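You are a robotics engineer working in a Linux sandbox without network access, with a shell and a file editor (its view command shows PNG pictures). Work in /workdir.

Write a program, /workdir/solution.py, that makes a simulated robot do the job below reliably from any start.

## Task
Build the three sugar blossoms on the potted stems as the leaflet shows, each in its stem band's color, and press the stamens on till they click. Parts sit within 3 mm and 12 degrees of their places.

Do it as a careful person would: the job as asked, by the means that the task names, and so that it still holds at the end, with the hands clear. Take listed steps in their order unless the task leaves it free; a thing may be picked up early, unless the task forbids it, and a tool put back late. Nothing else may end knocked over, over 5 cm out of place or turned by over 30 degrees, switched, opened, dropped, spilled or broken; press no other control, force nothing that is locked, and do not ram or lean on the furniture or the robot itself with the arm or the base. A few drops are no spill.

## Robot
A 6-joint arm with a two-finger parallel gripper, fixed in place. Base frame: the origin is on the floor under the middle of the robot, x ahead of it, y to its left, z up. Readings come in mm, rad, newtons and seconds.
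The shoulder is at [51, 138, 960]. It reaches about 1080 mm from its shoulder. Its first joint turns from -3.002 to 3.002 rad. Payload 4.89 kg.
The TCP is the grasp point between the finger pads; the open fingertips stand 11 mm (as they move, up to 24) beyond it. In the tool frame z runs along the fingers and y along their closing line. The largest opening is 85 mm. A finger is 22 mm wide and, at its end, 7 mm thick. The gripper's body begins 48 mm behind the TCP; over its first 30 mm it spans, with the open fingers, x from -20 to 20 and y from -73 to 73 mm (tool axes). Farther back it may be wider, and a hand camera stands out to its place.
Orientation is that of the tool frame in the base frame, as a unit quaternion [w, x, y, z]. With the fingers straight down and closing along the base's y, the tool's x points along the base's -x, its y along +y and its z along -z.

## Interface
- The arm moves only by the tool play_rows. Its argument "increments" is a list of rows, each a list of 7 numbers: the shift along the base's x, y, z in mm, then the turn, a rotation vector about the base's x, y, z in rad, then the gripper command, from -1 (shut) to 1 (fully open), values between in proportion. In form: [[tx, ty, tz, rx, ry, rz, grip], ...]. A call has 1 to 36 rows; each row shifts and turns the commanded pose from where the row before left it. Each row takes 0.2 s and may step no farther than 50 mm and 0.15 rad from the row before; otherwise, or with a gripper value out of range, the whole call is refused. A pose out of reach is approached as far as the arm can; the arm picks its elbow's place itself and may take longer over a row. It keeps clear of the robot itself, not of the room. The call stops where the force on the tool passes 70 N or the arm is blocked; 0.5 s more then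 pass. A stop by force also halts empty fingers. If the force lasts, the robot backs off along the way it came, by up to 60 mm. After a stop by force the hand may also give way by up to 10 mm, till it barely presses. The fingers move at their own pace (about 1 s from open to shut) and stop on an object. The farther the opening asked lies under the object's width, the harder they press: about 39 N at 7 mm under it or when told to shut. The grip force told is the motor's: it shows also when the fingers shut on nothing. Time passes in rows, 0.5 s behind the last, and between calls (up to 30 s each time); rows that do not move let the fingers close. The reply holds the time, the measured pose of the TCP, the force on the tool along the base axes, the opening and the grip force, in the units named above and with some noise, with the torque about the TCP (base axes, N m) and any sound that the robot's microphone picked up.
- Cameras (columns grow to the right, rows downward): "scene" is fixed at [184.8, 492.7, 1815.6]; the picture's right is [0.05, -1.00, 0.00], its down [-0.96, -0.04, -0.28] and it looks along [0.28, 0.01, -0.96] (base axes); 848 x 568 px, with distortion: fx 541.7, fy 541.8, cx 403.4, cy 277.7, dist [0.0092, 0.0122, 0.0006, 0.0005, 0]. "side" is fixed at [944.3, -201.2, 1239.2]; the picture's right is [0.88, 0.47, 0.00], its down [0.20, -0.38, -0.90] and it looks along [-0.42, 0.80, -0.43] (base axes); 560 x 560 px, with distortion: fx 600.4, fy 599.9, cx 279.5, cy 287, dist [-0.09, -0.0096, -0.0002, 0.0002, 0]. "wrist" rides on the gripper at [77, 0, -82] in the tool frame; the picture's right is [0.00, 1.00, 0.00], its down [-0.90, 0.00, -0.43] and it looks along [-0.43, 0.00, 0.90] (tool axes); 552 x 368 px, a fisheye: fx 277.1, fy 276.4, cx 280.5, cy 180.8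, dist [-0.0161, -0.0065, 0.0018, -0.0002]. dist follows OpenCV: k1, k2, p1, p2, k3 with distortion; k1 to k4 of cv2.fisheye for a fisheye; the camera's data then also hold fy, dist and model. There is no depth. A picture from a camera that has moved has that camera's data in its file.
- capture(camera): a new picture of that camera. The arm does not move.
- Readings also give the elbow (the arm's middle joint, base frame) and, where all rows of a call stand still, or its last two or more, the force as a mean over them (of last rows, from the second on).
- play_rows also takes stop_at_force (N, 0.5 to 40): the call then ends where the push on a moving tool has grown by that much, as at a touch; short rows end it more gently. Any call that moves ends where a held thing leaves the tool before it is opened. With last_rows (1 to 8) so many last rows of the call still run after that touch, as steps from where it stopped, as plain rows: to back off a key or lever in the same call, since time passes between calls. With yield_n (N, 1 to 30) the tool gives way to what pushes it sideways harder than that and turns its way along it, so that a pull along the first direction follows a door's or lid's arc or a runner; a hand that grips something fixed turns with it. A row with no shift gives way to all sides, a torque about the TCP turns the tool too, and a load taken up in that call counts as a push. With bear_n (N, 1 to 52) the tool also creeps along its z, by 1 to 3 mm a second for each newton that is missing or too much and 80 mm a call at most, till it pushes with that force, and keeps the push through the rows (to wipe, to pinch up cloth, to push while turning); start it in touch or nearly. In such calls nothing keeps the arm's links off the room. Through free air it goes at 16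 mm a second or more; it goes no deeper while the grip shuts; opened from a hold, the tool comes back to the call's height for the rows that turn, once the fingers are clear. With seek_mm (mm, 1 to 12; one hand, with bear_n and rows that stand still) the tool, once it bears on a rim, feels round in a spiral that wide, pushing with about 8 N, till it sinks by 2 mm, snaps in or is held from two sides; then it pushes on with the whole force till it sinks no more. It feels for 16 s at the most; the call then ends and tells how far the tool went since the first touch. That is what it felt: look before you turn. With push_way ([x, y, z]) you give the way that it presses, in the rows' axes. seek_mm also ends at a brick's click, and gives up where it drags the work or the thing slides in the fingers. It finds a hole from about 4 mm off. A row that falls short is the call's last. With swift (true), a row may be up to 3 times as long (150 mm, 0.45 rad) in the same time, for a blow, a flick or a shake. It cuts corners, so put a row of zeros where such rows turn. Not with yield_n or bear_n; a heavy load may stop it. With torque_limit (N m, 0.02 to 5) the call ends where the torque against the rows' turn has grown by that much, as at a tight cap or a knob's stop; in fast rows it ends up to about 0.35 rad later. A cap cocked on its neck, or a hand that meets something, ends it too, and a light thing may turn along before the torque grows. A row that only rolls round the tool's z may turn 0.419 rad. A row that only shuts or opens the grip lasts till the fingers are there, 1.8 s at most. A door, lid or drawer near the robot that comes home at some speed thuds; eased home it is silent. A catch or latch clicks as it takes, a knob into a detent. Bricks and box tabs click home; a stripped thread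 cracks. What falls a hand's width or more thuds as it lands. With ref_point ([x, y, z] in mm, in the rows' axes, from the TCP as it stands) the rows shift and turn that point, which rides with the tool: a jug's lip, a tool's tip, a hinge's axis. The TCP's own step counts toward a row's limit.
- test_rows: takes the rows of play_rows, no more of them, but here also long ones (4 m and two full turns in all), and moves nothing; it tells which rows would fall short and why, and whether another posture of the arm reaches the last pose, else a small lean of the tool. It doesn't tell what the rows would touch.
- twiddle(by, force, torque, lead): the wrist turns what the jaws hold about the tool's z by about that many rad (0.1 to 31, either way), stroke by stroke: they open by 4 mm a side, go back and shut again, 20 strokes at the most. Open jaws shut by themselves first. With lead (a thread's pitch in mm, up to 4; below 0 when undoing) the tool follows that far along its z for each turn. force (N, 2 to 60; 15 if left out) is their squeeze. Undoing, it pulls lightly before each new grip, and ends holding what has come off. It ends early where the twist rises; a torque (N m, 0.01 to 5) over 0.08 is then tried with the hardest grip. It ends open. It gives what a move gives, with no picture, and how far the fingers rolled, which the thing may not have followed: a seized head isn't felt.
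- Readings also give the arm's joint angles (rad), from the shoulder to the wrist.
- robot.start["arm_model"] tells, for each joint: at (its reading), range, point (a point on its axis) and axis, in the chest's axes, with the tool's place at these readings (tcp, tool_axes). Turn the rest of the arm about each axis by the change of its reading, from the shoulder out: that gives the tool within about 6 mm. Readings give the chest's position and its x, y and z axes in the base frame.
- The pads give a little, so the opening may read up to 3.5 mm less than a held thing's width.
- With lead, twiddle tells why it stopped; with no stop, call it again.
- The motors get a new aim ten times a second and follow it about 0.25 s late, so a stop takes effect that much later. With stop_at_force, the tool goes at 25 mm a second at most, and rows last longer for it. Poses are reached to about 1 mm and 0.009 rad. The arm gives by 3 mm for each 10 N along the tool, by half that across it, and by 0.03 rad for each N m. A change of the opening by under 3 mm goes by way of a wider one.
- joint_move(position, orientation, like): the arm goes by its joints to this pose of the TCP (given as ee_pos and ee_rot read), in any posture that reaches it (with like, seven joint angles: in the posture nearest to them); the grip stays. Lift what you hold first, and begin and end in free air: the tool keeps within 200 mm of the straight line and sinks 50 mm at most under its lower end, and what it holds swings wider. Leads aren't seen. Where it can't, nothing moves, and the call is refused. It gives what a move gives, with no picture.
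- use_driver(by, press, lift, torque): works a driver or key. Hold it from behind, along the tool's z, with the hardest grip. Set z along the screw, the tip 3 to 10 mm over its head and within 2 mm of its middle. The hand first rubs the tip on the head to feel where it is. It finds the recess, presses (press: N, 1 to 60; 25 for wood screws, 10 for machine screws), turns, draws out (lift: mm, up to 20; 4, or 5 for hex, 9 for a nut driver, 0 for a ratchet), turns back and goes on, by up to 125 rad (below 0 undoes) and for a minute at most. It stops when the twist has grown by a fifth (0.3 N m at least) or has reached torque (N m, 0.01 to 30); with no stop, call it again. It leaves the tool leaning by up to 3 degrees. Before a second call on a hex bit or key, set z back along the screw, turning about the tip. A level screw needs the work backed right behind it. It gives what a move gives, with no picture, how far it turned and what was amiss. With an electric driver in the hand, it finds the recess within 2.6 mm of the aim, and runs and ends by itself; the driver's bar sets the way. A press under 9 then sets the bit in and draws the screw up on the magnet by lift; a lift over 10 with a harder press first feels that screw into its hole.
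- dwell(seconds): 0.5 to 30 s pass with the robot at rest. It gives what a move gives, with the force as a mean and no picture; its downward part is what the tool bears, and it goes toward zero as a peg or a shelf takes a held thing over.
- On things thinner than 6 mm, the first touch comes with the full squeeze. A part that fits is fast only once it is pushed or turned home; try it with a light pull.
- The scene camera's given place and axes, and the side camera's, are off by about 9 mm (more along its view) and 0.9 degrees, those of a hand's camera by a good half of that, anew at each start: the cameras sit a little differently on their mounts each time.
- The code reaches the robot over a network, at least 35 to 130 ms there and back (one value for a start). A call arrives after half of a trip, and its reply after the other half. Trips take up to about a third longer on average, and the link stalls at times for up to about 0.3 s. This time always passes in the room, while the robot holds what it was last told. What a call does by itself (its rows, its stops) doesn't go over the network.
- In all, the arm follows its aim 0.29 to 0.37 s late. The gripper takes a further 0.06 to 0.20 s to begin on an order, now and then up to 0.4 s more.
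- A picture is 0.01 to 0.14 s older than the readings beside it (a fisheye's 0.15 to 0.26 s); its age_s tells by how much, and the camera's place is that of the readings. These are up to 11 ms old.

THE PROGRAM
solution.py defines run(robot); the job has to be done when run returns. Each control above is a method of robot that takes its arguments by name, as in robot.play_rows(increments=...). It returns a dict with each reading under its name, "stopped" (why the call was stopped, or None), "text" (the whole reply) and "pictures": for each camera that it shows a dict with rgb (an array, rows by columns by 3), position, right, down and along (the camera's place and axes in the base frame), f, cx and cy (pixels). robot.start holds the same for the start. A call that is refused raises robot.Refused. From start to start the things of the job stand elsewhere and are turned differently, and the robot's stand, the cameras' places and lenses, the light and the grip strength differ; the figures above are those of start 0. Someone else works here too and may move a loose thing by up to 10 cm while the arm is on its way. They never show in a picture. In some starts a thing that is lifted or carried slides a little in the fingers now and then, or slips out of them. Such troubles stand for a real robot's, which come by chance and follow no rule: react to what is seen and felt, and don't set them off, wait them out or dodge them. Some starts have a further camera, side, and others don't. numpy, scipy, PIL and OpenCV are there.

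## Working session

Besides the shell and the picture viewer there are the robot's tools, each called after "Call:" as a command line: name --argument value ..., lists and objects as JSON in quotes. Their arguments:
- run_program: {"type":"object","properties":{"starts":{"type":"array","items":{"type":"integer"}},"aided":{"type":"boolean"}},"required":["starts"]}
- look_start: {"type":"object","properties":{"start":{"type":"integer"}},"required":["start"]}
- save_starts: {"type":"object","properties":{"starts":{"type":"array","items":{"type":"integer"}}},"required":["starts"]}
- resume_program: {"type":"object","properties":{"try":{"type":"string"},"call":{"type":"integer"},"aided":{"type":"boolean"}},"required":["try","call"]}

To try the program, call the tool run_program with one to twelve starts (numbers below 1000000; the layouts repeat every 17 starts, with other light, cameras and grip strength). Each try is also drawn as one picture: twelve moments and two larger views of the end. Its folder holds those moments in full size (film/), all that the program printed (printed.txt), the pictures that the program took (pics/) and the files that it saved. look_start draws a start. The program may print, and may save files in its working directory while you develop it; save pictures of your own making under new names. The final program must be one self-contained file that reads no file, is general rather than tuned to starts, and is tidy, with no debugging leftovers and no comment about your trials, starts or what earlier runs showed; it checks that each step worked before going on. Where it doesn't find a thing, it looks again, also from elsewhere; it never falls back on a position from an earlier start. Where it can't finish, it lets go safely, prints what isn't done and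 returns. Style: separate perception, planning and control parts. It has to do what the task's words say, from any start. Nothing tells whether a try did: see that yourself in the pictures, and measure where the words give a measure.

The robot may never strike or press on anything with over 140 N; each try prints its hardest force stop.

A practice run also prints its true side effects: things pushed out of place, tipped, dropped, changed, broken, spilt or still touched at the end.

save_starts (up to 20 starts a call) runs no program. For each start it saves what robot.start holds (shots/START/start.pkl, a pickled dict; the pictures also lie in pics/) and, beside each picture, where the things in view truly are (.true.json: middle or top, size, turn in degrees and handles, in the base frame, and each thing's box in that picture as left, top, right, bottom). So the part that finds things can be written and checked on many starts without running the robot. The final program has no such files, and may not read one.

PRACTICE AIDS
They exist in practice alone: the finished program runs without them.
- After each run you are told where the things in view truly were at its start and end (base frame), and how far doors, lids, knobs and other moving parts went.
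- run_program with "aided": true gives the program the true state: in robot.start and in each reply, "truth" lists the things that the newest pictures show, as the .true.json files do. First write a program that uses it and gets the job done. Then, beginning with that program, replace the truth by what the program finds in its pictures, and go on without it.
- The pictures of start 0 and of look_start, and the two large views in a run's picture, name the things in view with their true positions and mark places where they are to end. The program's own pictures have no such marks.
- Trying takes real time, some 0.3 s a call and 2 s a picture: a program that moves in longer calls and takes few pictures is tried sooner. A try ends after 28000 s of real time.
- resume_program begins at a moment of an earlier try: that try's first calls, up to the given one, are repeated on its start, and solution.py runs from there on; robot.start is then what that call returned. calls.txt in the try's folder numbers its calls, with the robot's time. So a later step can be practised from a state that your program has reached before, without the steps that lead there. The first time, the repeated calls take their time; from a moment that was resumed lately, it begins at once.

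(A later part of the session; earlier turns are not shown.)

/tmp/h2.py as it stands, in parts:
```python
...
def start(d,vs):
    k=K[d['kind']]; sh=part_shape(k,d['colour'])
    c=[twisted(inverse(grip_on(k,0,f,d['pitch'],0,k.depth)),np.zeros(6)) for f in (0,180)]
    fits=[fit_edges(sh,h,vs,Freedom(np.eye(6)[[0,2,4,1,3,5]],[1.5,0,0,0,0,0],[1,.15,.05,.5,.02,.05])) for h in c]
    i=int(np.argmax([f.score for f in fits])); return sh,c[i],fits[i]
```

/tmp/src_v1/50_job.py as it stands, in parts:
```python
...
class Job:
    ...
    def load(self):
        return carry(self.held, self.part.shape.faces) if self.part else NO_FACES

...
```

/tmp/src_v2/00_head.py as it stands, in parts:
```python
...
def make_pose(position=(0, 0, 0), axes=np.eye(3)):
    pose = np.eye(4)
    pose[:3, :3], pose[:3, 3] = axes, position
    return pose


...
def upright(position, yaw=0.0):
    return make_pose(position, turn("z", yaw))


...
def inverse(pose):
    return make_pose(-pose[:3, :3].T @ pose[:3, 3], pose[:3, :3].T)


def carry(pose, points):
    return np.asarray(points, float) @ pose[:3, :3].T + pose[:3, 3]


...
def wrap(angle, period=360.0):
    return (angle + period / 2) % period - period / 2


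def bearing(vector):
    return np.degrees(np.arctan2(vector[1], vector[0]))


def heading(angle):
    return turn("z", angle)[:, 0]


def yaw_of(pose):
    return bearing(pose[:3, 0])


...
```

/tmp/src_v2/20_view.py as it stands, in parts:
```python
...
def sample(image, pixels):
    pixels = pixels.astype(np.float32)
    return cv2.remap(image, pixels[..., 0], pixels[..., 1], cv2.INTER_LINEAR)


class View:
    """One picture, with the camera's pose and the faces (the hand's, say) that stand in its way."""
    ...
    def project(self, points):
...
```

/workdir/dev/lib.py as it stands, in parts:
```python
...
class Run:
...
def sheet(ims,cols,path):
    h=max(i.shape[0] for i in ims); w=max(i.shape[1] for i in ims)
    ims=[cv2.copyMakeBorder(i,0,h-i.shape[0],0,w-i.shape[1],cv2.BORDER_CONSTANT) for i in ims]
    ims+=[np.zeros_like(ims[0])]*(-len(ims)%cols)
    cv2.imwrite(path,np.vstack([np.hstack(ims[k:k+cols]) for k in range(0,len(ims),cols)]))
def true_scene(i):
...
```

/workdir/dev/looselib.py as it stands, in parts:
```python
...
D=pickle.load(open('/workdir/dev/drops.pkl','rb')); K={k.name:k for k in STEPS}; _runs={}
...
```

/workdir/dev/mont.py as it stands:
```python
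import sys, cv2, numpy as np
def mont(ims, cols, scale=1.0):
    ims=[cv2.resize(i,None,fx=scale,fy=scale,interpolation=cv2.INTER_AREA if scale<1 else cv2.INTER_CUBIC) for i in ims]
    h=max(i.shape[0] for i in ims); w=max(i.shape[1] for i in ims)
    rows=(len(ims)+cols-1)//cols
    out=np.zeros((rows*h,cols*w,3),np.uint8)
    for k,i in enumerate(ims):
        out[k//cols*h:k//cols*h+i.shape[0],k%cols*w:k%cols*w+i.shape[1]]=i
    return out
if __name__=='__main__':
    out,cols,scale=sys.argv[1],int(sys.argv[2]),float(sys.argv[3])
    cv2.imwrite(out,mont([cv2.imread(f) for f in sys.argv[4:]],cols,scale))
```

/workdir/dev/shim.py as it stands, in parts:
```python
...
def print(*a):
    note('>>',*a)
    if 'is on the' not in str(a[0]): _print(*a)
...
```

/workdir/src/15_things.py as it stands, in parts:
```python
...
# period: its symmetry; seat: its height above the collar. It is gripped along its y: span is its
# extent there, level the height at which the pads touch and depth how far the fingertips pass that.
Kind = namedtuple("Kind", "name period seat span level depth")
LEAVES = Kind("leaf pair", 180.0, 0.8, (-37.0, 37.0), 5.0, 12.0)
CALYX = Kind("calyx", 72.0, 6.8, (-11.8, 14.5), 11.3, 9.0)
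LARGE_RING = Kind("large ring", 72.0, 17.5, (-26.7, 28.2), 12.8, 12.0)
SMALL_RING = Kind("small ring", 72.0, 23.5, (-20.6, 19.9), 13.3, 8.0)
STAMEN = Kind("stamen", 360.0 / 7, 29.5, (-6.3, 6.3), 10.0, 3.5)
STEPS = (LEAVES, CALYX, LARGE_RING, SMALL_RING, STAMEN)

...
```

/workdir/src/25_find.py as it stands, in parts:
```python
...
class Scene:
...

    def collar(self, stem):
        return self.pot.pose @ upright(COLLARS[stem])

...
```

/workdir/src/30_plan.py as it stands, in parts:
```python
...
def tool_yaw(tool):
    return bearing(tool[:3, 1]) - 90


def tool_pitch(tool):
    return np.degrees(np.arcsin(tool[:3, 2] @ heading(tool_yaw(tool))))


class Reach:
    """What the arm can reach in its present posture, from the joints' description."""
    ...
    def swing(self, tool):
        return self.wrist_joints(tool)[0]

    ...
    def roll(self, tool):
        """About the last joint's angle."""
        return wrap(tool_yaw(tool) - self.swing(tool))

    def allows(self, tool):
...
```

```bash
cd /workdir; cat src/50_job.py; cat dev/build.py; ls dev; cat dev/shim.py 2>/dev/null
```

```text
# ======================================================================================
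# The job
# ======================================================================================

STEM_ORDER = (0, 2, 1)      # the tall one in the middle comes last
SPIN_TOLERANCE = 6.0
PECKS = np.array([(0, 0, 0), (0, 0, 0), (1.5, 0, 0), (-1.5, 0, 0), (0, 1.5, 0), (0, -1.5, 0),
                  (3, 0, 0), (-3, 0, 0), (4.5, 0, 0), (-4.5, 0, 0)])


class Lookout:
    """Carries the camera round and keeps the scene up to date."""

    def __init__(self, robot, arm, scene, planner):
        self.robot, self.arm, self.scene, self.planner = robot, arm, scene, planner
        self.camera = Camera(robot, arm)
        self.load = NO_FACES

    def look(self, tool=None):
        if tool is not None:
            self.arm.travel(tool, rest=2)
        return self.camera.take(self.load)

    def look_at(self, targets, yaw, sides, pitches):
        sight = self.camera.on_tool(load=self.load)
        tools = [self.planner.viewpoint(sight, targets, yaw, side, pitches) for side in sides]
        tools.sort(key=lambda tool: np.linalg.norm(tool[:3, 3] - self.arm.goal[:3, 3]))
        return [self.look(tool) for tool in tools]

    def look_round(self, target, angles, distance):
        """Views of a target from several (yaw off the robot's line of sight, pitch)."""
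        outward = bearing(target - self.arm.reach.shoulder)
        return [self.look(self.planner.overview(self.camera.mount, target, outward + yaw, pitch, distance))
                for yaw, pitch in angles]

    def sweep(self):
        """Yields views of the desk round the robot, each with the middle of what it shows."""
        shoulder = self.arm.reach.shoulder
        first = bearing(self.arm.pose[:3, 3] - shoulder)
        for angle in first + np.array([0, 35, 70, 105, -35, -70]):
            target = np.r_[shoulder[:2], DESK_HEIGHT] + 780 * heading(angle)
            yield self.look_round(target, [(0, 12)], 450)[0], target

    def spot_pot(self):
        """Yields places where the pot seems to stand: from the fixed camera first, then from the hand's."""
        fixed = View(self.robot.start["pictures"]["scene"])
        below = fixed.point_at([fixed.centre], DESK_HEIGHT)[0]
        for view, middle in itertools.chain([(fixed, below)], self.sweep()):
            score, pose = find_by_colour(bowl_shape(), [view], middle, 700, 4.0, [0])
            note("spot", score, pose[:3, 3])
            if score > 0.4 and np.linalg.norm(pose[:2, 3] - self.arm.reach.shoulder[:2]) < 1100:
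                yield pose[:3, 3]

    def survey(self):
        """Finds the pot, the leaflet and the boards, calibrates the hand camera and reads the colours."""
        scene, camera = self.scene, self.camera
        for place in self.spot_pot():
            views = self.look_round(place + 120 * UP, [(0, 8), (-50, 22), (-100, 5), (0, -18), (100, 5), (50, 22)], 230)
            views += self.look_round(place, [(35, 10), (-35, 10)], 430)
            matches = match_views(views)
            correction = calibrate_mount(views, matches)
            if correction is None:
                continue
            note("mount", twist_between(np.eye(4), correction) * [1, 1, 1, 1e3, 1e3, 1e3])
            camera.adopt(correction, views)
            scene.leaflet = find_leaflet(views, matches)
            camera.balance(camera.cast + colour_cast(views, scene.leaflet), views)
            note("cast", camera.cast, len(scene.leaflet))
            if scene.discover(scene.pot, views[:6], place, 140):
                break
        else:
            raise Unfinished("the pot was not found")
        scene.read_band_colours(views[:6])
        for board in scene.boards:
            if not (scene.discover(board, views[-2:], place, 520)
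                    or any(scene.discover(board, [view], middle, 520) for view, middle in self.sweep())):
                raise Unfinished(f"the {board.name} was not found")
        scene.read_ring_colours(views)
        note("bands", scene.bands, [part.colour for part in scene.parts[9:]])

    def track(self, stand, views):
        """Makes sure that a stand is about where it was; if not, finds it again and calls for a new plan."""
        before = stand.pose
        if not self.scene.track(stand, views):
            if not self.scene.track(stand, self.look_round(before[:3, 3], [(25, 8), (-25, 8)], 400)):
                raise Setback(f"the {stand.name} is not to be seen")
            raise Setback(f"the {stand.name} was out of sight")
        if np.linalg.norm(stand.pose[:3, 3] - before[:3, 3]) + 1.5 * abs(wrap(yaw_of(stand.pose) - yaw_of(before))) > 15:
            raise Setback(f"the {stand.name} has moved")

    def search(self, part, place):
        views = self.look_round(np.r_[place[:2], DESK_HEIGHT], [(0, 0), (-60, 10), (60, 10), (0, -20)], 330)
        self.robot.capture(camera="scene")
        raise Unfinished(f"the {part} was not found")


class Job:
    def __init__(self, robot):
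        self.arm = Arm(robot)
        self.scene = Scene()
        self.planner = Planner(self.scene, self.arm.reach)
        self.lookout = Lookout(robot, self.arm, self.scene, self.planner)
        self.part, self.held = None, None       # what the hand holds, and its pose in the tool's frame
        self.last_seen = None
        self.done = []

    def hold(self, part, held):
        self.part, self.held = part, held
        self.lookout.load = carry(held, part.shape.faces) if part else NO_FACES

    def check_load(self, view=None, fresh=False):
        """Makes sure that the part is still in the hand and, given a view, measures how it sits there."""
        part = self.part
        if not self.arm.squeezes:
            self.hold(None, None)
            self.last_seen = self.arm.pose[:3, 3]
            raise Setback(f"the {part} is not in the hand")
        if view:
            fit = measure_held(part, self.held, self.lookout.camera.on_tool(view), fresh)
            self.hold(part, fit.pose if fit.score > 0.1 else self.held)

    def pick(self, part, stem):
        arm, kind, lookout = self.arm, part.kind, self.lookout
        grip = self.planner.choose_grip(part, stem)
        if grip is None:
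            raise Setback(f"no grip suits the {part}")
        arm.rise()
        arm.ask_opening(approach_opening(kind))
        pitch = tool_pitch(part.pose @ grip)
        note("pick", part, "yaw", tool_yaw(part.pose @ grip), "pitch", pitch, "lean", np.degrees(np.arcsin(grip[2, 1])))
        views = lookout.look_at(carry(part.pose, circle(45, 0, 12)), tool_yaw(part.pose @ grip), [0], [pitch, pitch - 12, 0])
        if part.stand:
            lookout.track(part.stand, views)
        above = (lift_off(kind) if part.stand is self.scene.pot else 0) + 36
        arm.travel(shifted(part.pose @ grip, above * UP), rest=2)
        fit = self.scene.measure_part(part, views + [lookout.look()])
        if fit is None:
            if part.stand is None or self.scene.stays(part.stand, lookout.look()):
                self.last_seen, part.stand, part.local = part.pose[:3, 3], None, None
            raise Setback(f"the {part} is not where it was")
        part.put(part.stand, fit.pose)
        tool = part.pose @ grip
        arm.go(shifted(tool, 20 * UP), SLOW)
        arm.align(shifted(tool, 20 * UP), 0.8, 2)
        if arm.shift(-20 * UP, CREEP * 2, stop_at_force=6):
            raise Setback(f"the fingers met something above the {part}")
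        arm.align(tool, 0.7, 3)
        arm.set_opening(width_of(kind) * np.hypot(*grip[:2, 1]) - 5)
        note("gripped", arm.opening, arm.reading["gripper_force"], arm.force, arm.pose[:3, 3] - tool[:3, 3])
        held = inverse(arm.pose) @ part.pose
        held[1, 3] = inverse(grip)[1, 3]
        self.hold(part, held)
        part.stand = part.local = None
        self.check_load(lookout.look(), fresh=True)
        arm.shift((above - 22) * UP, CREEP * 2)
        self.check_load()

    def feel_in(self, hover, limit):
        """Lowers the part over the spindle's tip in short steps, giving way sideways. Tells whether it went on."""
        arm, clicks = self.arm, self.arm.clicks
        arm.go(hover, CREEP * 2)
        arm.align(hover)
        give = np.zeros(3)
        for depth in (2, 3.5, 5, 6.5):
            arm.shift((hover[2, 3] - depth - arm.pose[2, 3]) * UP + give, rest=3)
            note("probe", arm.pose[:3, 3] - hover[:3, 3], arm.force)
            self.check_load()
            if arm.clicks > clicks:
                break
            sideways = arm.force * (1, 1, 0)
            give = 0.8 * unit(sideways) * (np.linalg.norm(sideways) > 0.9)
            if arm.force[2] > limit:
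                arm.shift((depth + 0.5) * UP)
                return False, 1.5 * give
        return True, give

    def press(self, seated, clicks):
        """Pushes the held stamen home. Tells whether it clicked."""
        arm = self.arm
        while arm.force[2] < (5 if arm.clicks > clicks else 13) and arm.pose[2, 3] > seated[2, 3] - 9:
            arm.shift(-UP, rest=3)
            note("press", arm.pose[:3, 3] - seated[:3, 3], arm.force, arm.clicks - clicks, arm.opening)
        arm.shift(arm.force[2] * 0.3 * UP, rest=3)
        return arm.clicks > clicks

    def thread(self, stem, attempt):
        arm, part, scene, lookout = self.arm, self.part, self.scene, self.lookout
        kind, clicks = part.kind, arm.clicks
        placing = self.planner.choose_placing(part, stem, self.held)
        if placing is None:
            raise Unfinished(f"the hand cannot bring the {part} to its stem")
        seat = upright(kind.seat * UP, placing.spin)
        yaw = tool_yaw(scene.collar(stem) @ seat @ inverse(self.held))
        views = lookout.look_at(carry(scene.collar(stem), np.outer(np.linspace(kind.seat, SPINDLE, 6), UP)), yaw,
                                (-55, 55), (20, 8, -8, 32))
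        self.check_load(views[-1])
        lookout.track(scene.pot, views)
        arm.travel(shifted(scene.collar(stem) @ seat @ inverse(self.held), (lift_off(kind) + 8) * UP), rest=2)
        views.append(lookout.look())
        self.check_load(views[-1])
        if not scene.stays(scene.pot, views[-1]) and attempt < 2:
            raise Setback("the pot is not where it was")
        seated = scene.measure_spindle(stem, views) @ seat @ inverse(self.held)
        lead = np.zeros(3)
        for peck in PECKS[:2 + 4 * attempt]:
            entered, give = self.feel_in(shifted(seated, lift_off(kind) * UP + lead + turn("z", yaw) @ peck), 1.8)
            lead += give
            if entered:
                break
        else:
            raise Setback(f"the {part} met the spindle's tip")
        note("lead", lead, placing)
        if arm.clicks == clicks:
            rise = 2 if kind is STAMEN else placing.rise
            stopped = arm.shift(give + (seated[2, 3] + rise - arm.pose[2, 3]) * UP, CREEP, rest=2, stop_at_force=5)
            note("lowered", arm.pose[:3, 3] - seated[:3, 3], arm.force, stopped)
        if not scene.stays(scene.pot, lookout.look()) and attempt < 2 and arm.clicks == clicks:
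            arm.shift(lift_off(kind) * UP, CREEP * 2)
            raise Setback("the pot is not where it was")
        if kind is STAMEN and not self.press(seated, clicks):
            print("NO CLICK")
        arm.set_opening(arm.opening + RELEASE_PLAY)
        self.hold(None, None)
        part.put(scene.pot, scene.collar(stem) @ seat)
        arm.shift((seated[2, 3] + lift_off(kind) + 8 - arm.pose[2, 3]) * UP, SLOW)

    def check_seat(self, part):
        """Looks whether a part sits on its stem, turned as the leaflet shows."""
        scene, yaw, views = self.scene, tool_yaw(self.arm.goal), []
        for side in (45, -45):
            views += self.lookout.look_at(carry(part.pose, part.shape.edges[::6, 0]), yaw, [side], (5, 20, -10))
            scene.track(scene.pot, views)
            fit = scene.measure_part(part, views)
            if fit:
                part.put(scene.pot, upright(part.pose[:3, 3], yaw_of(fit.pose)))
                if scene.spin_error(part) < SPIN_TOLERANCE:
                    return
        if fit is None:
            self.last_seen, part.stand, part.local = part.pose[:3, 3], None, None
            raise Setback(f"the {part} is not on its stem")
        raise Setback(f"the {part} is turned by {scene.spin_error(part):.0f} degrees")

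    def mount(self, part, stem):
        threadings = 0
        for _ in range(12):
            try:
                if self.part:
                    self.check_load()
                elif part.local is None:
                    self.lookout.search(part, self.last_seen)
                if not self.part:
                    self.pick(part, stem)
                threadings += 1
                self.thread(stem, threadings - 1)
                return self.check_seat(part)
            except Setback as setback:
                print(f"Trying again: {setback}.")
        raise Unfinished(f"the {part} could not be put on")

    def build(self):
        self.lookout.survey()
        for kind, stem in itertools.product(STEPS, STEM_ORDER):
            band = self.scene.bands[stem]
            part = next(part for part in self.scene.parts if part.kind is kind and part.stand is not self.scene.pot
                        and part.colour in (band, "green", "yellow"))
            self.mount(part, stem)
            print(f"The {part} is on the {band} stem.")
        self.lookout.look_round(self.scene.pot.pose[:3, 3] + 150 * UP, [(-30, 10), (30, 10)], 260)


def run(robot):
    job = Job(robot)
    try:
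        job.build()
    except (Unfinished, Setback) as problem:
        print(f"Not finished: {problem}.")
import glob,sys,re,ast
src=''.join(open(f).read() for f in sorted(glob.glob('/workdir/src/*.py')))
if 'final' in sys.argv:
    lines=src.split('\n'); drop=set()
    for n in ast.walk(ast.parse(src)):
        if isinstance(n,ast.Expr) and isinstance(n.value,ast.Call) and getattr(n.value.func,'id','')=='note': drop|=set(range(n.lineno-1,n.end_lineno))
    src='\n'.join(l for i,l in enumerate(lines) if i not in drop)
else: src+=open('/workdir/dev/shim.py').read()+''.join(open('/workdir/dev/%s.py'%a).read() for a in sys.argv[1:])
ast.parse(src); open('/workdir/solution.py','w').write(src); print(len(src.split('\n')),'lines')
base.py
build.py
calib.py
cam.py
drops.pkl
dropset.py
events.py
heldlog.py
kin.py
lib.py
looselib.py
m1.png
m2.png
m3.png
meas.py
mont.py
planeval.py
rect.py
shapefit.py
shapes.pkl
shim.py
x0.npy
x4.npy
x6.npy
x_drops.py


# ---- development logging ----
import pickle as _pk, time as _time
_LOG=[]; _OUT=open('notes.txt','w'); _T=[0.0]
def _fmt(a):
    if isinstance(a,np.ndarray): return np.array2string(a,precision=2,suppress_small=True,max_line_width=300)
    if isinstance(a,(float,np.floating)): return '%.2f'%a
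    return str(a)
def note(*a):
    _OUT.write('%d t%.0f '%(len(_LOG)-1,_T[0])+' '.join(map(_fmt,a))+'\n'); _OUT.flush()
_print=print
def print(*a):
    note('>>',*a)
    if 'is on the' not in str(a[0]): _print(*a)
_SKIP=('time_s','ee_pos','ee_rot','wrist_force','moment','grip_width','gripper_force','joint angles','elbow','chest position','chest axes',"joints allow a turn about the tool's z of",'mean force','taken')
def _slim(r):
    r=dict(r)
    if r.get('pictures'): r['pictures']={k:dict(p,rgb=cv2.imencode('.png',p['rgb'])[1]) for k,p in r['pictures'].items()}
    return r
class _Spy:
    def __init__(s,r): s.r=r; s.start=r.start; s.Refused=r.Refused; _LOG.append(('start',{},_slim(r.start)))
    def __getattr__(s,n):
        def f(**k):
            r=getattr(s.r,n)(**k); _LOG.append((n,k,_slim(r))); _T[0]=r.get('time_s',_T[0])
            x=[l for l in r['text'].split('\n') if l.split(':')[0] not in _SKIP and l.strip()]
            if n!='capture' and x: note('!!',n,x,r.get('ee_pos'),r.get('grip_width'))
            return r
        return f
_run=run
def run(robot):
    t=_time.time()
    try: _run(_Spy(robot))
    finally:
        _pk.dump(_LOG,open('log.pkl','wb')); _print('real %.0f s, cpu %.0f s, %d pictures'%(_time.time()-t,_time.process_time(),sum(c[0]=='capture' for c in _LOG)))
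```

```bash
cd /workdir; cat dev/x_drops.py dev/looselib.py dev/lib.py /tmp/l1.py; ls runs | tail -30; cat dev/planeval.py
```

```text
def _build(self):
    self.lookout.survey(); arm=self.arm; sc=self.scene; lk=self.lookout
    rng=np.random.default_rng(int(abs(arm.reading['ee_pos'][0])*10))
    for kind,stem in itertools.product(STEPS,STEM_ORDER):
        band=sc.bands[stem]
        part=next(p for p in sc.parts if p.kind is kind and p.stand in sc.boards and p.colour in (band,'green','yellow'))
        if stem==0 and kind is not STAMEN and kind is not SMALL_RING:
            self.mount(part,stem); continue
        try:
            self.pick(part,stem); arm.rise(); start=arm.goal
            sp=self.planner.choose_placing(part,stem,self.held).spin
            end=at_height(sc.seat(kind,stem)@upright((0,0,0),sp)@inverse(self.held),TRANSIT_HEIGHT)
            poses=[arm.aim]+[shifted(p,arm.bias) for p in arm.reach.path(start,end,FAST)]
            tw=list(map(twist_between,poses,poses[1:]))+[np.zeros(6)]*3; k=int(rng.choice([0,0,1,2,rng.integers(len(tw)),rng.integers(len(tw))]))
            g=arm.grip; arm.ask_opening(arm.opening+5)
            arm.reading=arm.robot.play_rows(increments=[[*map(float,np.clip(t,-.149,.149)*[0,0,0,1,1,1]+t*[1,1,1,0,0,0]),g if i<k else arm.grip] for i,t in enumerate(tw)]); arm.aim=arm.reported
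            self.hold(None,None); arm.ask_opening(85); arm.play([],rest=8)
            mid=np.r_[(start[:2,3]+end[:2,3])/2,750]; n0=len(_LOG)
            lk.look_round(mid,[(-60,10),(0,0),(60,10),(0,-20)],380)
            nm={'large ring':'large petal ring','small ring':'small petal ring'}.get(kind.name,kind.name)
            T=[t for c in _LOG[n0:] if c[0]=='capture' for t in c[2]['truth'] if t['name']==nm]
            known=[p.pose[:3,3] for p in sc.parts if p.kind is kind and p.local is not None]
            T=[t for t in T if all(np.linalg.norm(np.array(t['centre'])-q)>16 for q in known)]
            if not T: note('DROP',part,k,'unseen',n0); continue
            t=T[-1]; c=np.array(t['centre']); n1=len(_LOG)
            part.put(None,upright(c-6*UP,t['yaw'])); out=bearing(c-arm.reach.shoulder)
            for yaw in (-70,0,70):
                tool=self.planner.close_up(c,out+yaw) if c[2]>700 else None
                if tool is not None: lk.look(tool)
            note('DROP',part,k,c,t['yaw'],t['tilt'],n0,n1,len(_LOG),'from',start[:2,3],'to',end[:2,3])
        except Setback as s:
            note('setback',s); self.hold(None,None); part.stand=part.local=None
Job.build=_build
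exec(open('/workdir/dev/lib.py').read())
D=pickle.load(open('/workdir/dev/drops.pkl','rb')); K={k.name:k for k in STEPS}; _runs={}
def getrun(n):
    if n not in _runs: _runs.clear(); _runs[n]=Run(n); R=_runs[n]; R.cast=np.array(_re.findall(r'cast \[(.*?)\]',R.notes)[-1].split(),float)
    return _runs[n]
def vws(R,a,b):
    vs=[R.view(i) for i in R.captures() if a<=i<b]
    for v in vs: v.cast=R.cast
    return vs
def known_at(R,a,b,c=None):
    out={}
    for i in [i for i in R.captures() if a<=i<b]:
        for t in R.truth(i):
            if t['name'] in KINDS and (c is None or np.linalg.norm(t['centre']-c)>5): out[t['name'],tuple(np.round(np.array(t['centre'])/8))]=t
    res=[]
    for t in out.values():
        k=KINDS[t['name']]; T=make_pose(t['centre'],turn('ZY',[t['yaw'],t['tilt']]))@upright(-np.array(CENTRE[k],float))
        for col in (['green'] if k in(LEAVES,CALYX) else ['yellow'] if k is STAMEN else PETAL_COLOURS): res.append((col,carry(T,part_solid(k))))
    return res
import glob,pickle,sys,time,json
sys.path.insert(0,'/workdir/dev')
for _f in sorted(glob.glob('/workdir/src/*.py')): exec(compile(open(_f).read(),_f,'exec'))
from mont import mont
np.set_printoptions(precision=2,suppress=True,linewidth=200)
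def _fmt(a):
    if isinstance(a,np.ndarray): return np.array2string(a,precision=2,suppress_small=True,max_line_width=300)
    if isinstance(a,(float,np.floating)): return '%.2f'%a
    return str(a)
def note(*a): print(*map(_fmt,a))
NOM=make_pose((76.9,0.06,-81.6),turn("ZX",[90,-25.485]))
def V(path,x=None):
    p=pickle.load(open(path,'rb')); v=View(p); v.opening=p.get('width',85); v.tool=v.given_pose@inverse(NOM); v.obstacles=carry(v.tool,finger_faces(v.opening))
    if x is not None: v.pose=v.given_pose@twisted(np.eye(4),x)
    return v
def draw(v,items,centre=None,half=60,zoom=4,obst=NO_FACES):
    c=v.project(np.array(centre if centre is not None else items[0][1][:3,3]+[0,0,5.]))
    x0,y0=np.round(c-half).astype(int)
    im=cv2.copyMakeBorder(v.rgb,300,300,300,300,cv2.BORDER_CONSTANT)[max(y0+300,0):y0+300+2*half,max(x0+300,0):x0+300+2*half]
    if im.shape[:2]!=(2*half,2*half): return np.zeros((2*half*zoom,2*half*zoom,3),np.uint8)
    im=(np.clip(im/max(np.percentile(im,99),20),0,1)**0.7*255).astype(np.uint8)[:,:,::-1]
    im=cv2.resize(im,None,fx=zoom,fy=zoom,interpolation=cv2.INTER_CUBIC)
    for sh,pose in items:
        pr=probe_edges(v,sh,pose,obst,3)
        if pr is None: continue
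        votes,off=edge_match(pr,np.zeros(len(pr.points)),0.7)
        for p,w in zip(pr.pixels,votes):
            q=((p-[x0,y0]+.5)*zoom-.5)*16
            cv2.circle(im,(int(q[0]),int(q[1])),14,(0,int(255*min(1,w*2.5)),255),-1,cv2.LINE_AA,4)
    return im
def fat(r):
    r=dict(r)
    if r.get('pictures'): r['pictures']={k:dict(p,rgb=cv2.imdecode(p['rgb'],1)) for k,p in r['pictures'].items()}
    return r
import re as _re
class Run:
    def __init__(s,name):
        s.L=pickle.load(open(f'/workdir/runs/{name}/log.pkl','rb')); s.notes=open(f'/workdir/runs/{name}/notes.txt').read()
        m=_re.findall(r'mount \[(.*?)\]',s.notes); s.corr=twisted(np.eye(4),np.array(m[-1].split(),float)/[1,1,1,1e3,1e3,1e3]) if m else np.eye(4)
    def reading(s,i): return next(r for n,k,r in s.L[i::-1] if n!='capture')
    def view(s,i,cam='wrist'):
        v=View(fat(s.L[i][2])['pictures'][cam]); v.opening=s.reading(i)['grip_width']; v.tool=v.given_pose@inverse(NOM)
        v.obstacles=carry(v.tool,finger_faces(v.opening)); v.pose=v.given_pose@s.corr; return v
    def on_tool(s,i):
        v=s.view(i); return v.placed(NOM@s.corr,finger_faces(v.opening))
    def truth(s,i): return s.L[i][2].get('truth',[])
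    def captures(s): return [i for i,c in enumerate(s.L) if c[0]=='capture']
def sheet(ims,cols,path):
    h=max(i.shape[0] for i in ims); w=max(i.shape[1] for i in ims)
    ims=[cv2.copyMakeBorder(i,0,h-i.shape[0],0,w-i.shape[1],cv2.BORDER_CONSTANT) for i in ims]
    ims+=[np.zeros_like(ims[0])]*(-len(ims)%cols)
    cv2.imwrite(path,np.vstack([np.hstack(ims[k:k+cols]) for k in range(0,len(ims),cols)]))
def true_scene(i):
    s=pickle.load(open(f'/workdir/shots/{i}/start.pkl','rb')); R=Reach(s)
    t=json.load(open(glob.glob(f'/workdir/shots/{i}/pics/*scene.true.json')[0])); t=t if isinstance(t,list) else t['things']
    sc=Scene(); pot=t[0]; sc.pot.pose=upright((*pot['centre'][:2],750),pot['yaw'])@upright((0,3.5,0))@upright((0,-3.5,0))
    lv=[x for x in t if x['name']=='leaf pair']; lr=[x for x in t if x['name'].startswith('large')]
    for b,xs in zip(sc.boards,(lv,lr)):
        b.pose=upright((*np.mean([x['centre'] for x in xs],axis=0)[:2],750),xs[0]['yaw'])@upright((0,-42,0))
    sc.bands=PETAL_COLOURS
    return sc,R
KINDS={'leaf pair':LEAVES,'calyx':CALYX,'large petal ring':LARGE_RING,'small petal ring':SMALL_RING,'stamen':STAMEN}
CENTRE={LEAVES:(0,0,3),CALYX:(0,1.35,6),LARGE_RING:(0,0.75,7),SMALL_RING:(0,-0.35,7),STAMEN:(0,0,9)}
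exec(open('/workdir/dev/looselib.py').read())
last=[]
def note(*a): last[:]=a
res=[]; part_i=int(sys.argv[1])
for j,d in enumerate(D):
    if (j*2)//len(D)!=part_i: continue
    R=getrun(d['run']); vs=vws(R,d['n1'],d['n2']); part=Part(K[d['kind']],d['colour'],None,None); t=time.time()
    if len(vs)<2: print(j,'few views'); continue
    rng=np.random.default_rng(j); pose=fit_loose(part,vs,known_at(R,d['n1'],d['n2'],d['c']),d['c']+rng.normal(size=3)*[2,2,4])
    e=last[6]-d['c']; bad=pose is None or np.linalg.norm(e)>2.6 or abs(last[7]-d['tilt'])>7
    res.append((j,pose,last[3],last[5],time.time()-t))
    if bad: print(j,d['colour'],d['kind'],d['tilt'],'-> %.0f'%last[7],'cover %.2f edge %.2f'%(last[3],last[5]),e.round(1),last[8])
print('n',len(res),'cover',np.percentile([r[2] for r in res],[0,10,50]),'edge',np.percentile([r[3] for r in res],[0,10,50]),'time',np.mean([r[4] for r in res]))
pickle.dump(res,open('/tmp/loose%d.pkl'%part_i,'wb'))
007_start0
008_start6
009_start4
010_start0
011_start1
011_start2
011_start3
011_start4
011_start5
011_start6
011_start7
011_start8
012_start1
012_start10
012_start11
012_start12
012_start13
012_start14
012_start15
012_start16
012_start2
012_start5
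012_start6
012_start9
013_start0
013_start11
013_start3
013_start4
013_start7
013_start8
exec(open('/workdir/dev/lib.py').read())
costs=[]
def note(*a): costs.append(a[1])
def play(sc,R,order=(0,2,1)):
    P=Planner(sc,R); out=[]; rng=np.random.default_rng(1)
    for kind in STEPS:
        for stem in order:
            c=[p for p in sc.parts if p.kind is kind and p.stand is not sc.pot]; part=c[rng.integers(len(c))]
            g=P.choose_grip(part,stem)
            if g is None: out.append('%s%d:NONE'%(kind.name[:2],stem)); part.put(sc.pot,sc.seat(kind,stem)); continue
            pitch=np.degrees(np.arcsin(np.clip(-g[2,0],-1,1)))
            part.local=None; _,sp,rise=P.choose_placing(part,stem,inverse(g)); lean=np.degrees(np.arcsin(g[2,1]))
            part.put(sc.pot,sc.seat(kind,stem)@upright((0,0,0),sp))
            if abs(pitch)>1 or costs[-1]>3 or rise>3: out.append('%s%d:p%.0f c%.0f'%(kind.name[:2],stem,pitch,costs[-1])+(' r%.0f'%rise if rise>1 else '')+(' l%.0f'%lean if abs(lean)>1 else ''))
    return out
def leaflet(sc,back=110):
    y=yaw_of(sc.boards[0].pose); T=upright(sc.pot.pose[:3,3]+back*heading(y+90),y)@make_pose(axes=turn('x',60))
    sc.leaflet=carry(T,grid((-210,0,0),(210,300,0),10))
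if __name__=='__main__':
  for i in range(17):
    sc,R=true_scene(i); leaflet(sc); t=time.time(); o=play(sc,R); print(i,'%.0fs'%(time.time()-t),' | '.join(o))
```

View /workdir/start0/pics/000_scene.png

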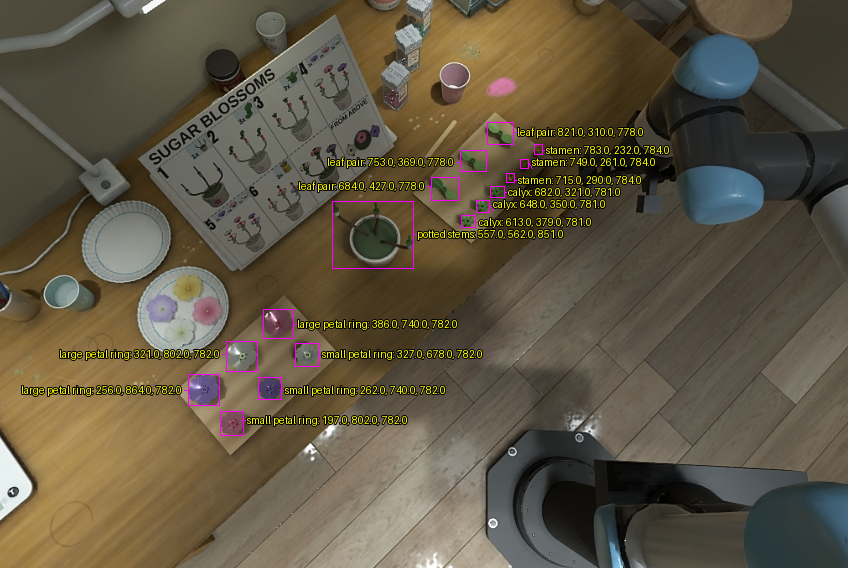

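```bash
cd /workdir; cat > /tmp/a.py <<'E'
exec(open('/workdir/dev/looselib.py').read())
sc,R=true_scene(0); print(R.hand,R.wrist,R.offset,R.upper_arm,R.forearm)
s=pickle.load(open('/workdir/shots/0/start.pkl','rb')); print(np.array(s['arm_model']['range']))
for k in K: print(k,sorted((round(d['tilt']),round(d['c'][2]-750)) for d in D if d['kind']==k))
print(D[0])
E
python /tmp/a.py; cat dev/dropset.py; ls /tmp/loose*.pkl
```

```text
242.10998000000004 99.99502037806478 133.96308 424.9649945707698 391.9136889419608
[[-2.97  2.97]
 [-1.66  1.95]
 [ 0.    0.  ]
 [ 0.03  2.86]
 [-1.15  4.76]
 [-2.97  2.97]
 [-3.05  3.05]]
leaf pair [(0, 12), (0, 12), (0, 12), (0, 12), (0, 12), (0, 12), (0, 12), (0, 12), (0, 12), (0, 12), (0, 168), (14, 7)]
calyx [(0, 6), (0, 15), (0, 15), (0, 15), (38, 8), (53, 8), (54, 19), (60, 9), (170, 17), (180, 15), (180, 15), (180, 15)]
large ring [(0, 7), (0, 16), (0, 172), (20, 17), (30, 19), (173, 15), (176, 18), (176, 18), (180, 7)]
small ring [(0, 7), (0, 7), (0, 7), (0, 7), (0, 16), (0, 16), (0, 16), (0, 16), (0, 16), (5, 8), (5, 8), (12, 17), (23, 18), (38, 18), (39, 18), (177, 17), (180, 7), (180, 16)]
stamen [(0, 9), (0, 18), (0, 18), (0, 18), (0, 18), (0, 18), (0, 18), (4, 183), (90, 15), (90, 15), (90, 15), (90, 15), (90, 15), (90, 15), (90, 15), (90, 15), (90, 15), (90, 15)]
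{'run': '013_start0', 'colour': 'green', 'kind': 'leaf pair', 'k': 0, 'c': array([695., 393., 762.]), 'yaw': -24.0, 'tilt': 0, 'n0': 62, 'n1': 70, 'n2': 78, 'a': array([754.16, 369.2 ]), 'b': array([584.  , 632.73])}
import glob,re,pickle,numpy as np,collections
out=[]
for f in sorted(glob.glob('/workdir/runs/013_*/notes.txt')):
    for l in open(f):
        if 'setback' in l or 'unseen' in l or 'Trying' in l: print(f.split('/')[3],l.strip()[:120])
        m=re.search(r'DROP (\w+) ([a-z ]+) (\d+) \[(.*?)\] (\S+) (\d+) (\d+) (\d+) (\d+) from \[(.*?)\] to \[(.*?)\]',l)
        if m:
            a=lambda s:np.array(s.split(),float)
            out.append(dict(run=f.split('/')[3],colour=m[1],kind=m[2],k=int(m[3]),c=a(m[4]),yaw=float(m[5]),tilt=int(m[6]),n0=int(m[7]),n1=int(m[8]),n2=int(m[9]),a=a(m[10]),b=a(m[11])))
pickle.dump(out,open('/workdir/dev/drops.pkl','wb'))
by=collections.defaultdict(list)
for d in out:
    t=np.clip((d['c'][:2]-d['a'])@(d['b']-d['a'])/np.sum((d['b']-d['a'])**2),0,1); off=np.linalg.norm(d['c'][:2]-d['a']-t*(d['b']-d['a']))
    by[d['kind']].append('%d@%d'%(d['tilt'],d['c'][2]-750)+('(off %d)'%off if off>35 else ''))
for k,v in by.items(): print(k,sorted(v,key=lambda s:int(s.split('@')[0])))
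/tmp/loose0.pkl
/tmp/loose1.pkl
```

```bash
cd /workdir; cat > /tmp/a.py <<'E'
exec(open('/workdir/dev/lib.py').read())
ims=[]
for i in range(17):
    sc,R=true_scene(i); a,b=(x.pose for x in sc.boards); d=a[:3,3]-b[:3,3]; d*=np.sign(d@a[:3,0]); F=upright((a[:3,3]+b[:3,3])/2,bearing(d)); I=inverse(F)
    print(i,*[((I@p)[:2,3].round(),round(yaw_of(I@p))) for p in (a,b,sc.pot.pose)],'sh',carry(I,R.shoulder)[:2].round())
    s=pickle.load(open(f'/workdir/shots/{i}/start.pkl','rb')); v=View(s['pictures']['scene'])
    g=np.stack(np.meshgrid(np.arange(-560,560,2.),np.arange(330,-230,-2.),[0.]),-1)[:,:,0]
    ims.append(np.clip(sample(v.rgb,v.project(carry(F,g)))[:,:,::-1]*1.3,0,255).astype(np.uint8))
sheet(ims,3,'/tmp/o.png')
E
python /tmp/a.py
```

```text
0 (array([307.,   0.]), 4) (array([-307.,    0.]), 1) (array([29., 40.]), -69) sh [  76. -709.]
1 (array([290.,   0.]), -11) (array([-290.,   -0.]), -3) (array([-44.,  74.]), 78) sh [  41. -617.]
2 (array([272.,  -0.]), 12) (array([-272.,   -0.]), 5) (array([-10., 124.]), 176) sh [ 154. -687.]
3 (array([307.,   0.]), -2) (array([-307.,    0.]), -4) (array([50., 54.]), 66) sh [ 168. -674.]
4 (array([264.,   0.]), 15) (array([-264.,    0.]), 1) (array([-2., 68.]), 39) sh [ 177. -633.]
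5 (array([269.,   0.]), -4) (array([-269.,    0.]), -2) (array([ 0., 61.]), 152) sh [  77. -833.]
6 (array([238.,   0.]), -5) (array([-238.,    0.]), -8) (array([13., 24.]), -78) sh [ 154. -812.]
7 (array([247.,  -0.]), 10) (array([-247.,   -0.]), 5) (array([23., 58.]), 96) sh [ 248. -736.]
8 (array([284.,   0.]), -3) (array([-284.,    0.]), -6) (array([ 14., 120.]), 166) sh [  28. -633.]
9 (array([267.,  -0.]), -10) (array([-267.,    0.]), -2) (array([-24., 102.]), -103) sh [  68. -670.]
10 (array([272.,   0.]), -13) (array([-272.,    0.]), 5) (array([-14.,  64.]), -111) sh [ 133. -692.]
11 (array([297.,   0.]), -6) (array([-297.,    0.]), -7) (array([33., 83.]), -50) sh [   2. -687.]
12 (array([297.,  -0.]), 3) (array([-297.,   -0.]), -12) (array([ 6., 71.]), -120) sh [ -60. -785.]
13 (array([294.,   0.]), 9) (array([-294.,    0.]), 4) (array([-11.,  74.]), -61) sh [ 151. -766.]
14 (array([285.,  -0.]), 8) (array([-285.,   -0.]), -12) (array([-47.,  64.]), 80) sh [  86. -772.]
15 (array([262.,   0.]), 10) (array([-262.,    0.]), 5) (array([-17.,  88.]), 71) sh [ 185. -713.]
16 (array([288.,  -0.]), -6) (array([-288.,   -0.]), 5) (array([35., 69.]), 116) sh [  40. -650.]
```

View /tmp/o.png

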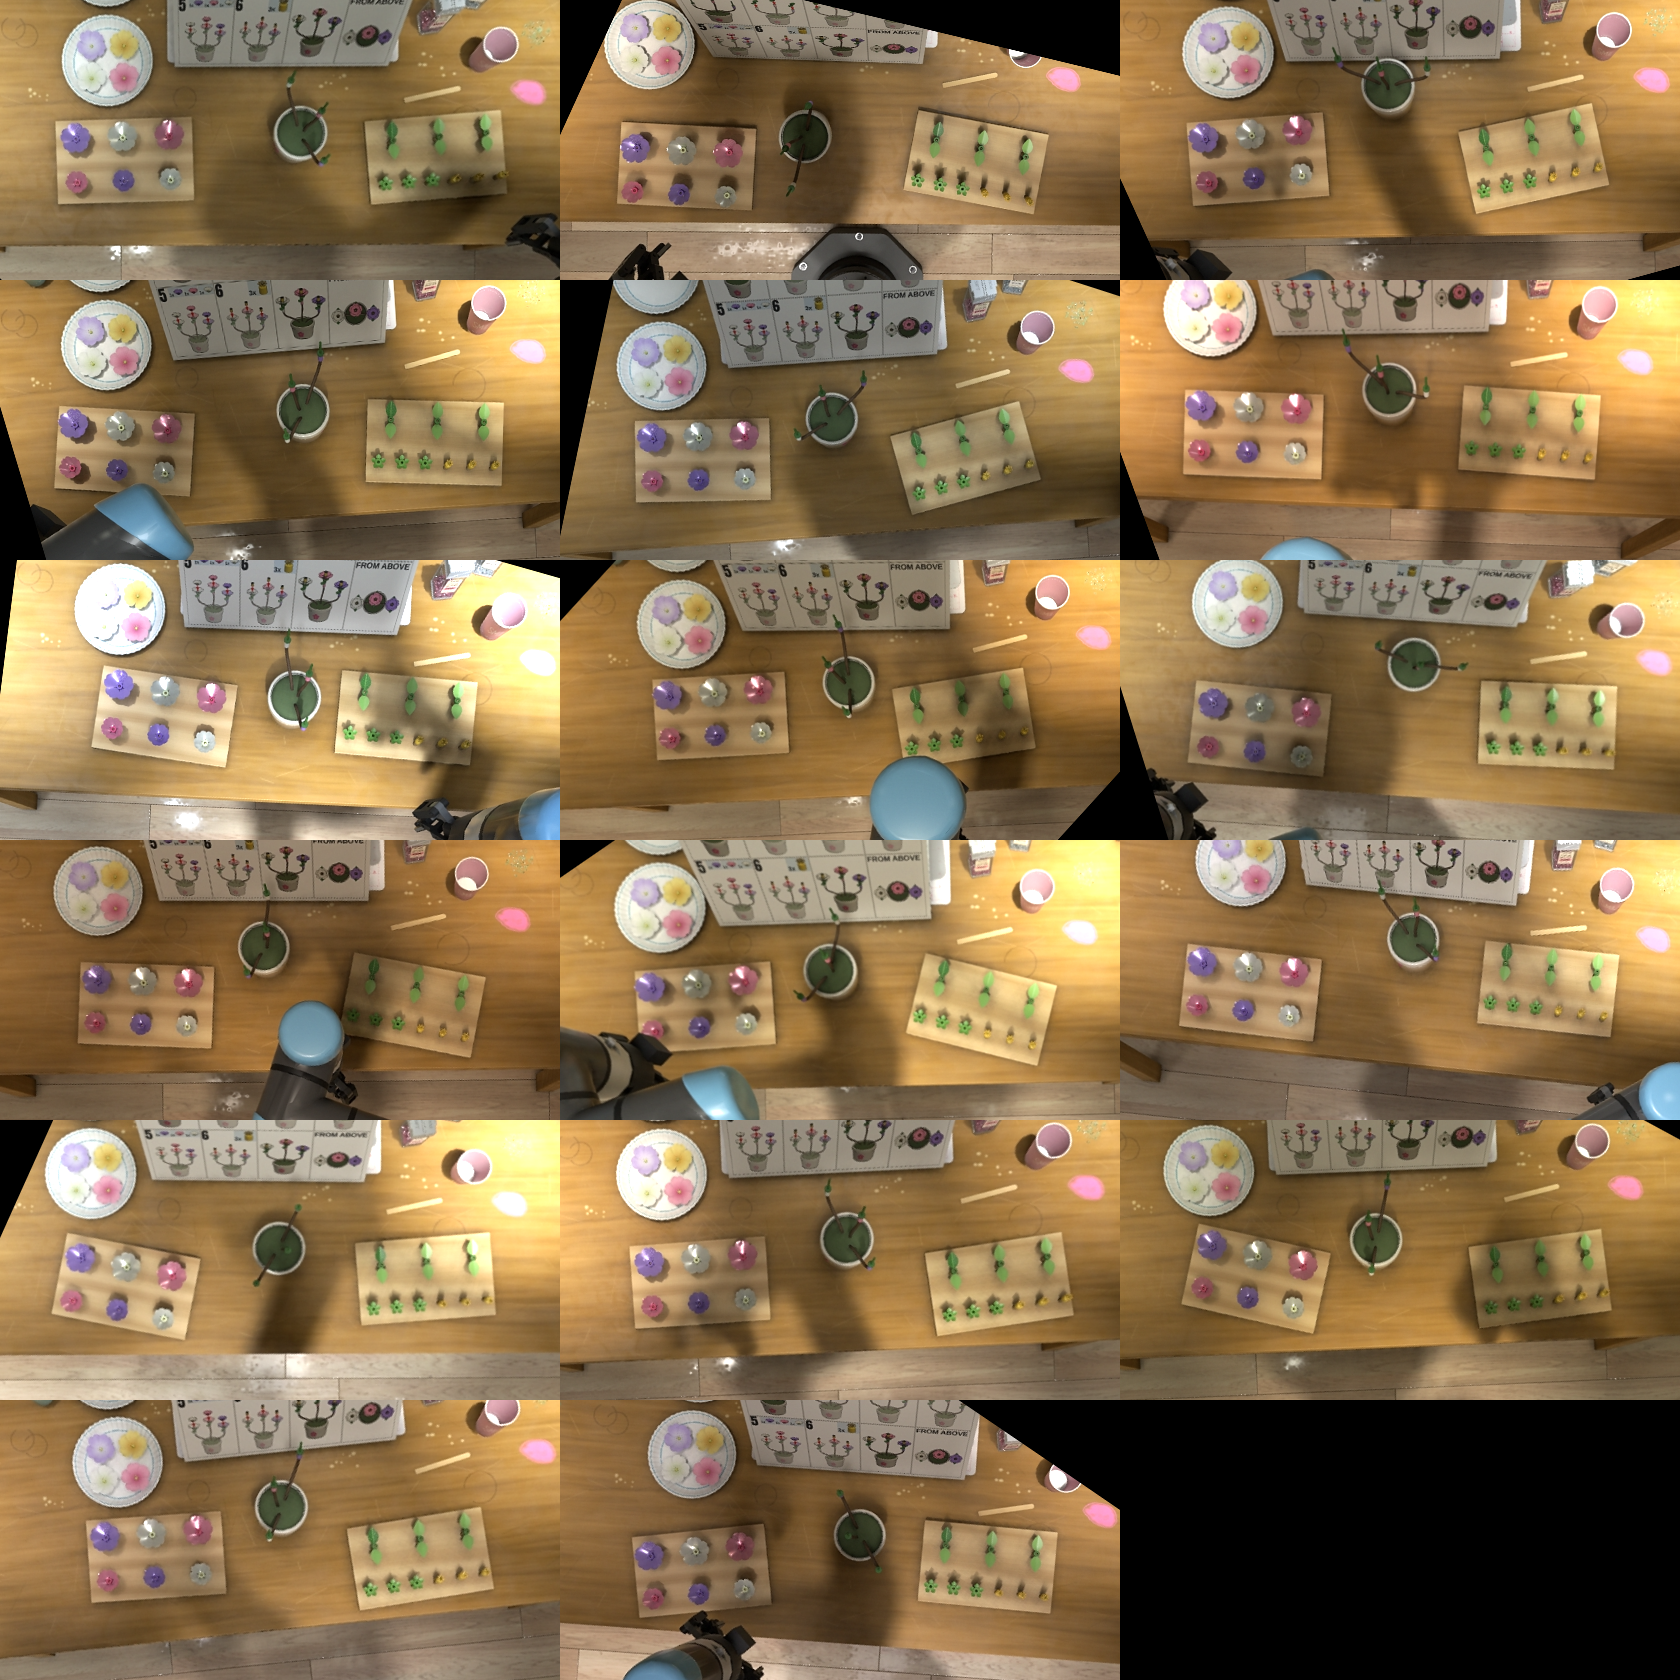

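```bash
cd /workdir; python - <<'E'
import re
p='src/15_things.py'; s=open(p).read()
s=s.replace('''# extent there, level the height at which the pads touch and depth how far the fingertips pass that.
Kind = namedtuple("Kind", "name period seat span level depth")
LEAVES = Kind("leaf pair", 180.0, 0.8, (-37.0, 37.0), 5.0, 12.0)
CALYX = Kind("calyx", 72.0, 6.8, (-11.8, 14.5), 11.3, 9.0)
LARGE_RING = Kind("large ring", 72.0, 17.5, (-26.7, 28.2), 12.8, 12.0)
SMALL_RING = Kind("small ring", 72.0, 23.5, (-20.6, 19.9), 13.3, 8.0)
STAMEN = Kind("stamen", 360.0 / 7, 29.5, (-6.3, 6.3), 10.0, 3.5)''','''# extent there, level the height at which the pads touch and depth how far the fingertips pass that.
# righting: the tilt from which it still falls upright.
Kind = namedtuple("Kind", "name period seat span level depth righting")
LEAVES = Kind("leaf pair", 180.0, 0.8, (-37.0, 37.0), 5.0, 12.0, 70.0)
CALYX = Kind("calyx", 72.0, 6.8, (-11.8, 14.5), 11.3, 9.0, 25.0)
LARGE_RING = Kind("large ring", 72.0, 17.5, (-26.7, 28.2), 12.8, 12.0, 90.0)
SMALL_RING = Kind("small ring", 72.0, 23.5, (-20.6, 19.9), 13.3, 8.0, 90.0)
STAMEN = Kind("stamen", 360.0 / 7, 29.5, (-6.3, 6.3), 10.0, 3.5, 25.0)''')
open(p,'w').write(s)
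p='src/25_find.py'; s=open(p).read()
s=s.replace('''    def collar(self, stem):''','''    def workplace(self):
        """A frame on the desk between the boards, with x along their row and y away from the desk's edge."""
        first, second = (board.pose for board in self.boards)
        row = first[:3, 3] - second[:3, 3]
        return upright((first[:3, 3] + second[:3, 3]) / 2, bearing(row * np.sign(row @ first[:3, 0])))

    def collar(self, stem):''')
open(p,'w').write(s)
p='src/30_plan.py'; s=open(p).read()
s=s.replace('''        """About the last joint's angle."""
        return wrap(tool_yaw(tool) - self.swing(tool))
''','''        """The last joint's angle."""
        forward = np.cross(heading(self.swing(tool) + 90), -tool[:3, 2]) @ tool[:3, :3]
        return bearing(forward * (-1, 1, 0)) * -1
''')
open(p,'w').write(s)
E
cat > /tmp/a.py <<'E'
exec(open('/workdir/dev/lib.py').read())
R=Run('012_start1'); Re=Reach(R.L[0][2]); out=[]
for n,k,r in R.L[1::25]:
    if n=='play_rows':
        w,x,y,z=r['ee_rot']; T=make_pose(r['ee_pos'],Rotation.from_quat([x,y,z,w]).as_matrix())
        print(round(Re.roll(T)),round(wrap(tool_yaw(T)-Re.swing(T))),round(tool_pitch(T)),np.degrees(r['joint angles']).round())
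E
python /tmp/a.py
```

```text
13 13 8 [ 41.  17.   0.  92. 118.  88. -12.]
-9 -9 1 [ 43.  30.   0.  80. 111.  89.   9.]
30 30 2 [ 40.  39.   0.  65. 105.  89. -30.]
34 36 20 [ 34.  14.   0. 101. 131.  78. -34.]
-31 -31 0 [ 12.  32.   0. 103. 135.  90.  31.]
28 28 0 [ 69.  43.   0.  50.  93.  90. -28.]
-7 -7 0 [ 41.  40.   0.  66. 107.  90.   7.]
28 28 0 [ 42.  21.   0.  94. 116.  91. -28.]
6 6 0 [ 55.  39.   0.  88. 127.  90.  -6.]
-4 -4 0 [ 65.  35.   0.  94. 129.  90.   4.]
30 30 1 [ 41.  39.   0.  65. 105.  90. -30.]
29 29 -1 [ 42.  21.   0.  94. 114.  90. -29.]
13 13 0 [  9.  33.   0. 101. 134.  90. -13.]
19 19 0 [ 41.  40.   0.  63. 104.  90. -19.]
18 18 0 [ 42.  21.   0.  94. 115.  90. -19.]
20 20 0 [  2.  35.   0.  96. 132.  90. -20.]
18 18 1 [ 43.  29.   0.  77. 107.  90. -18.]
```

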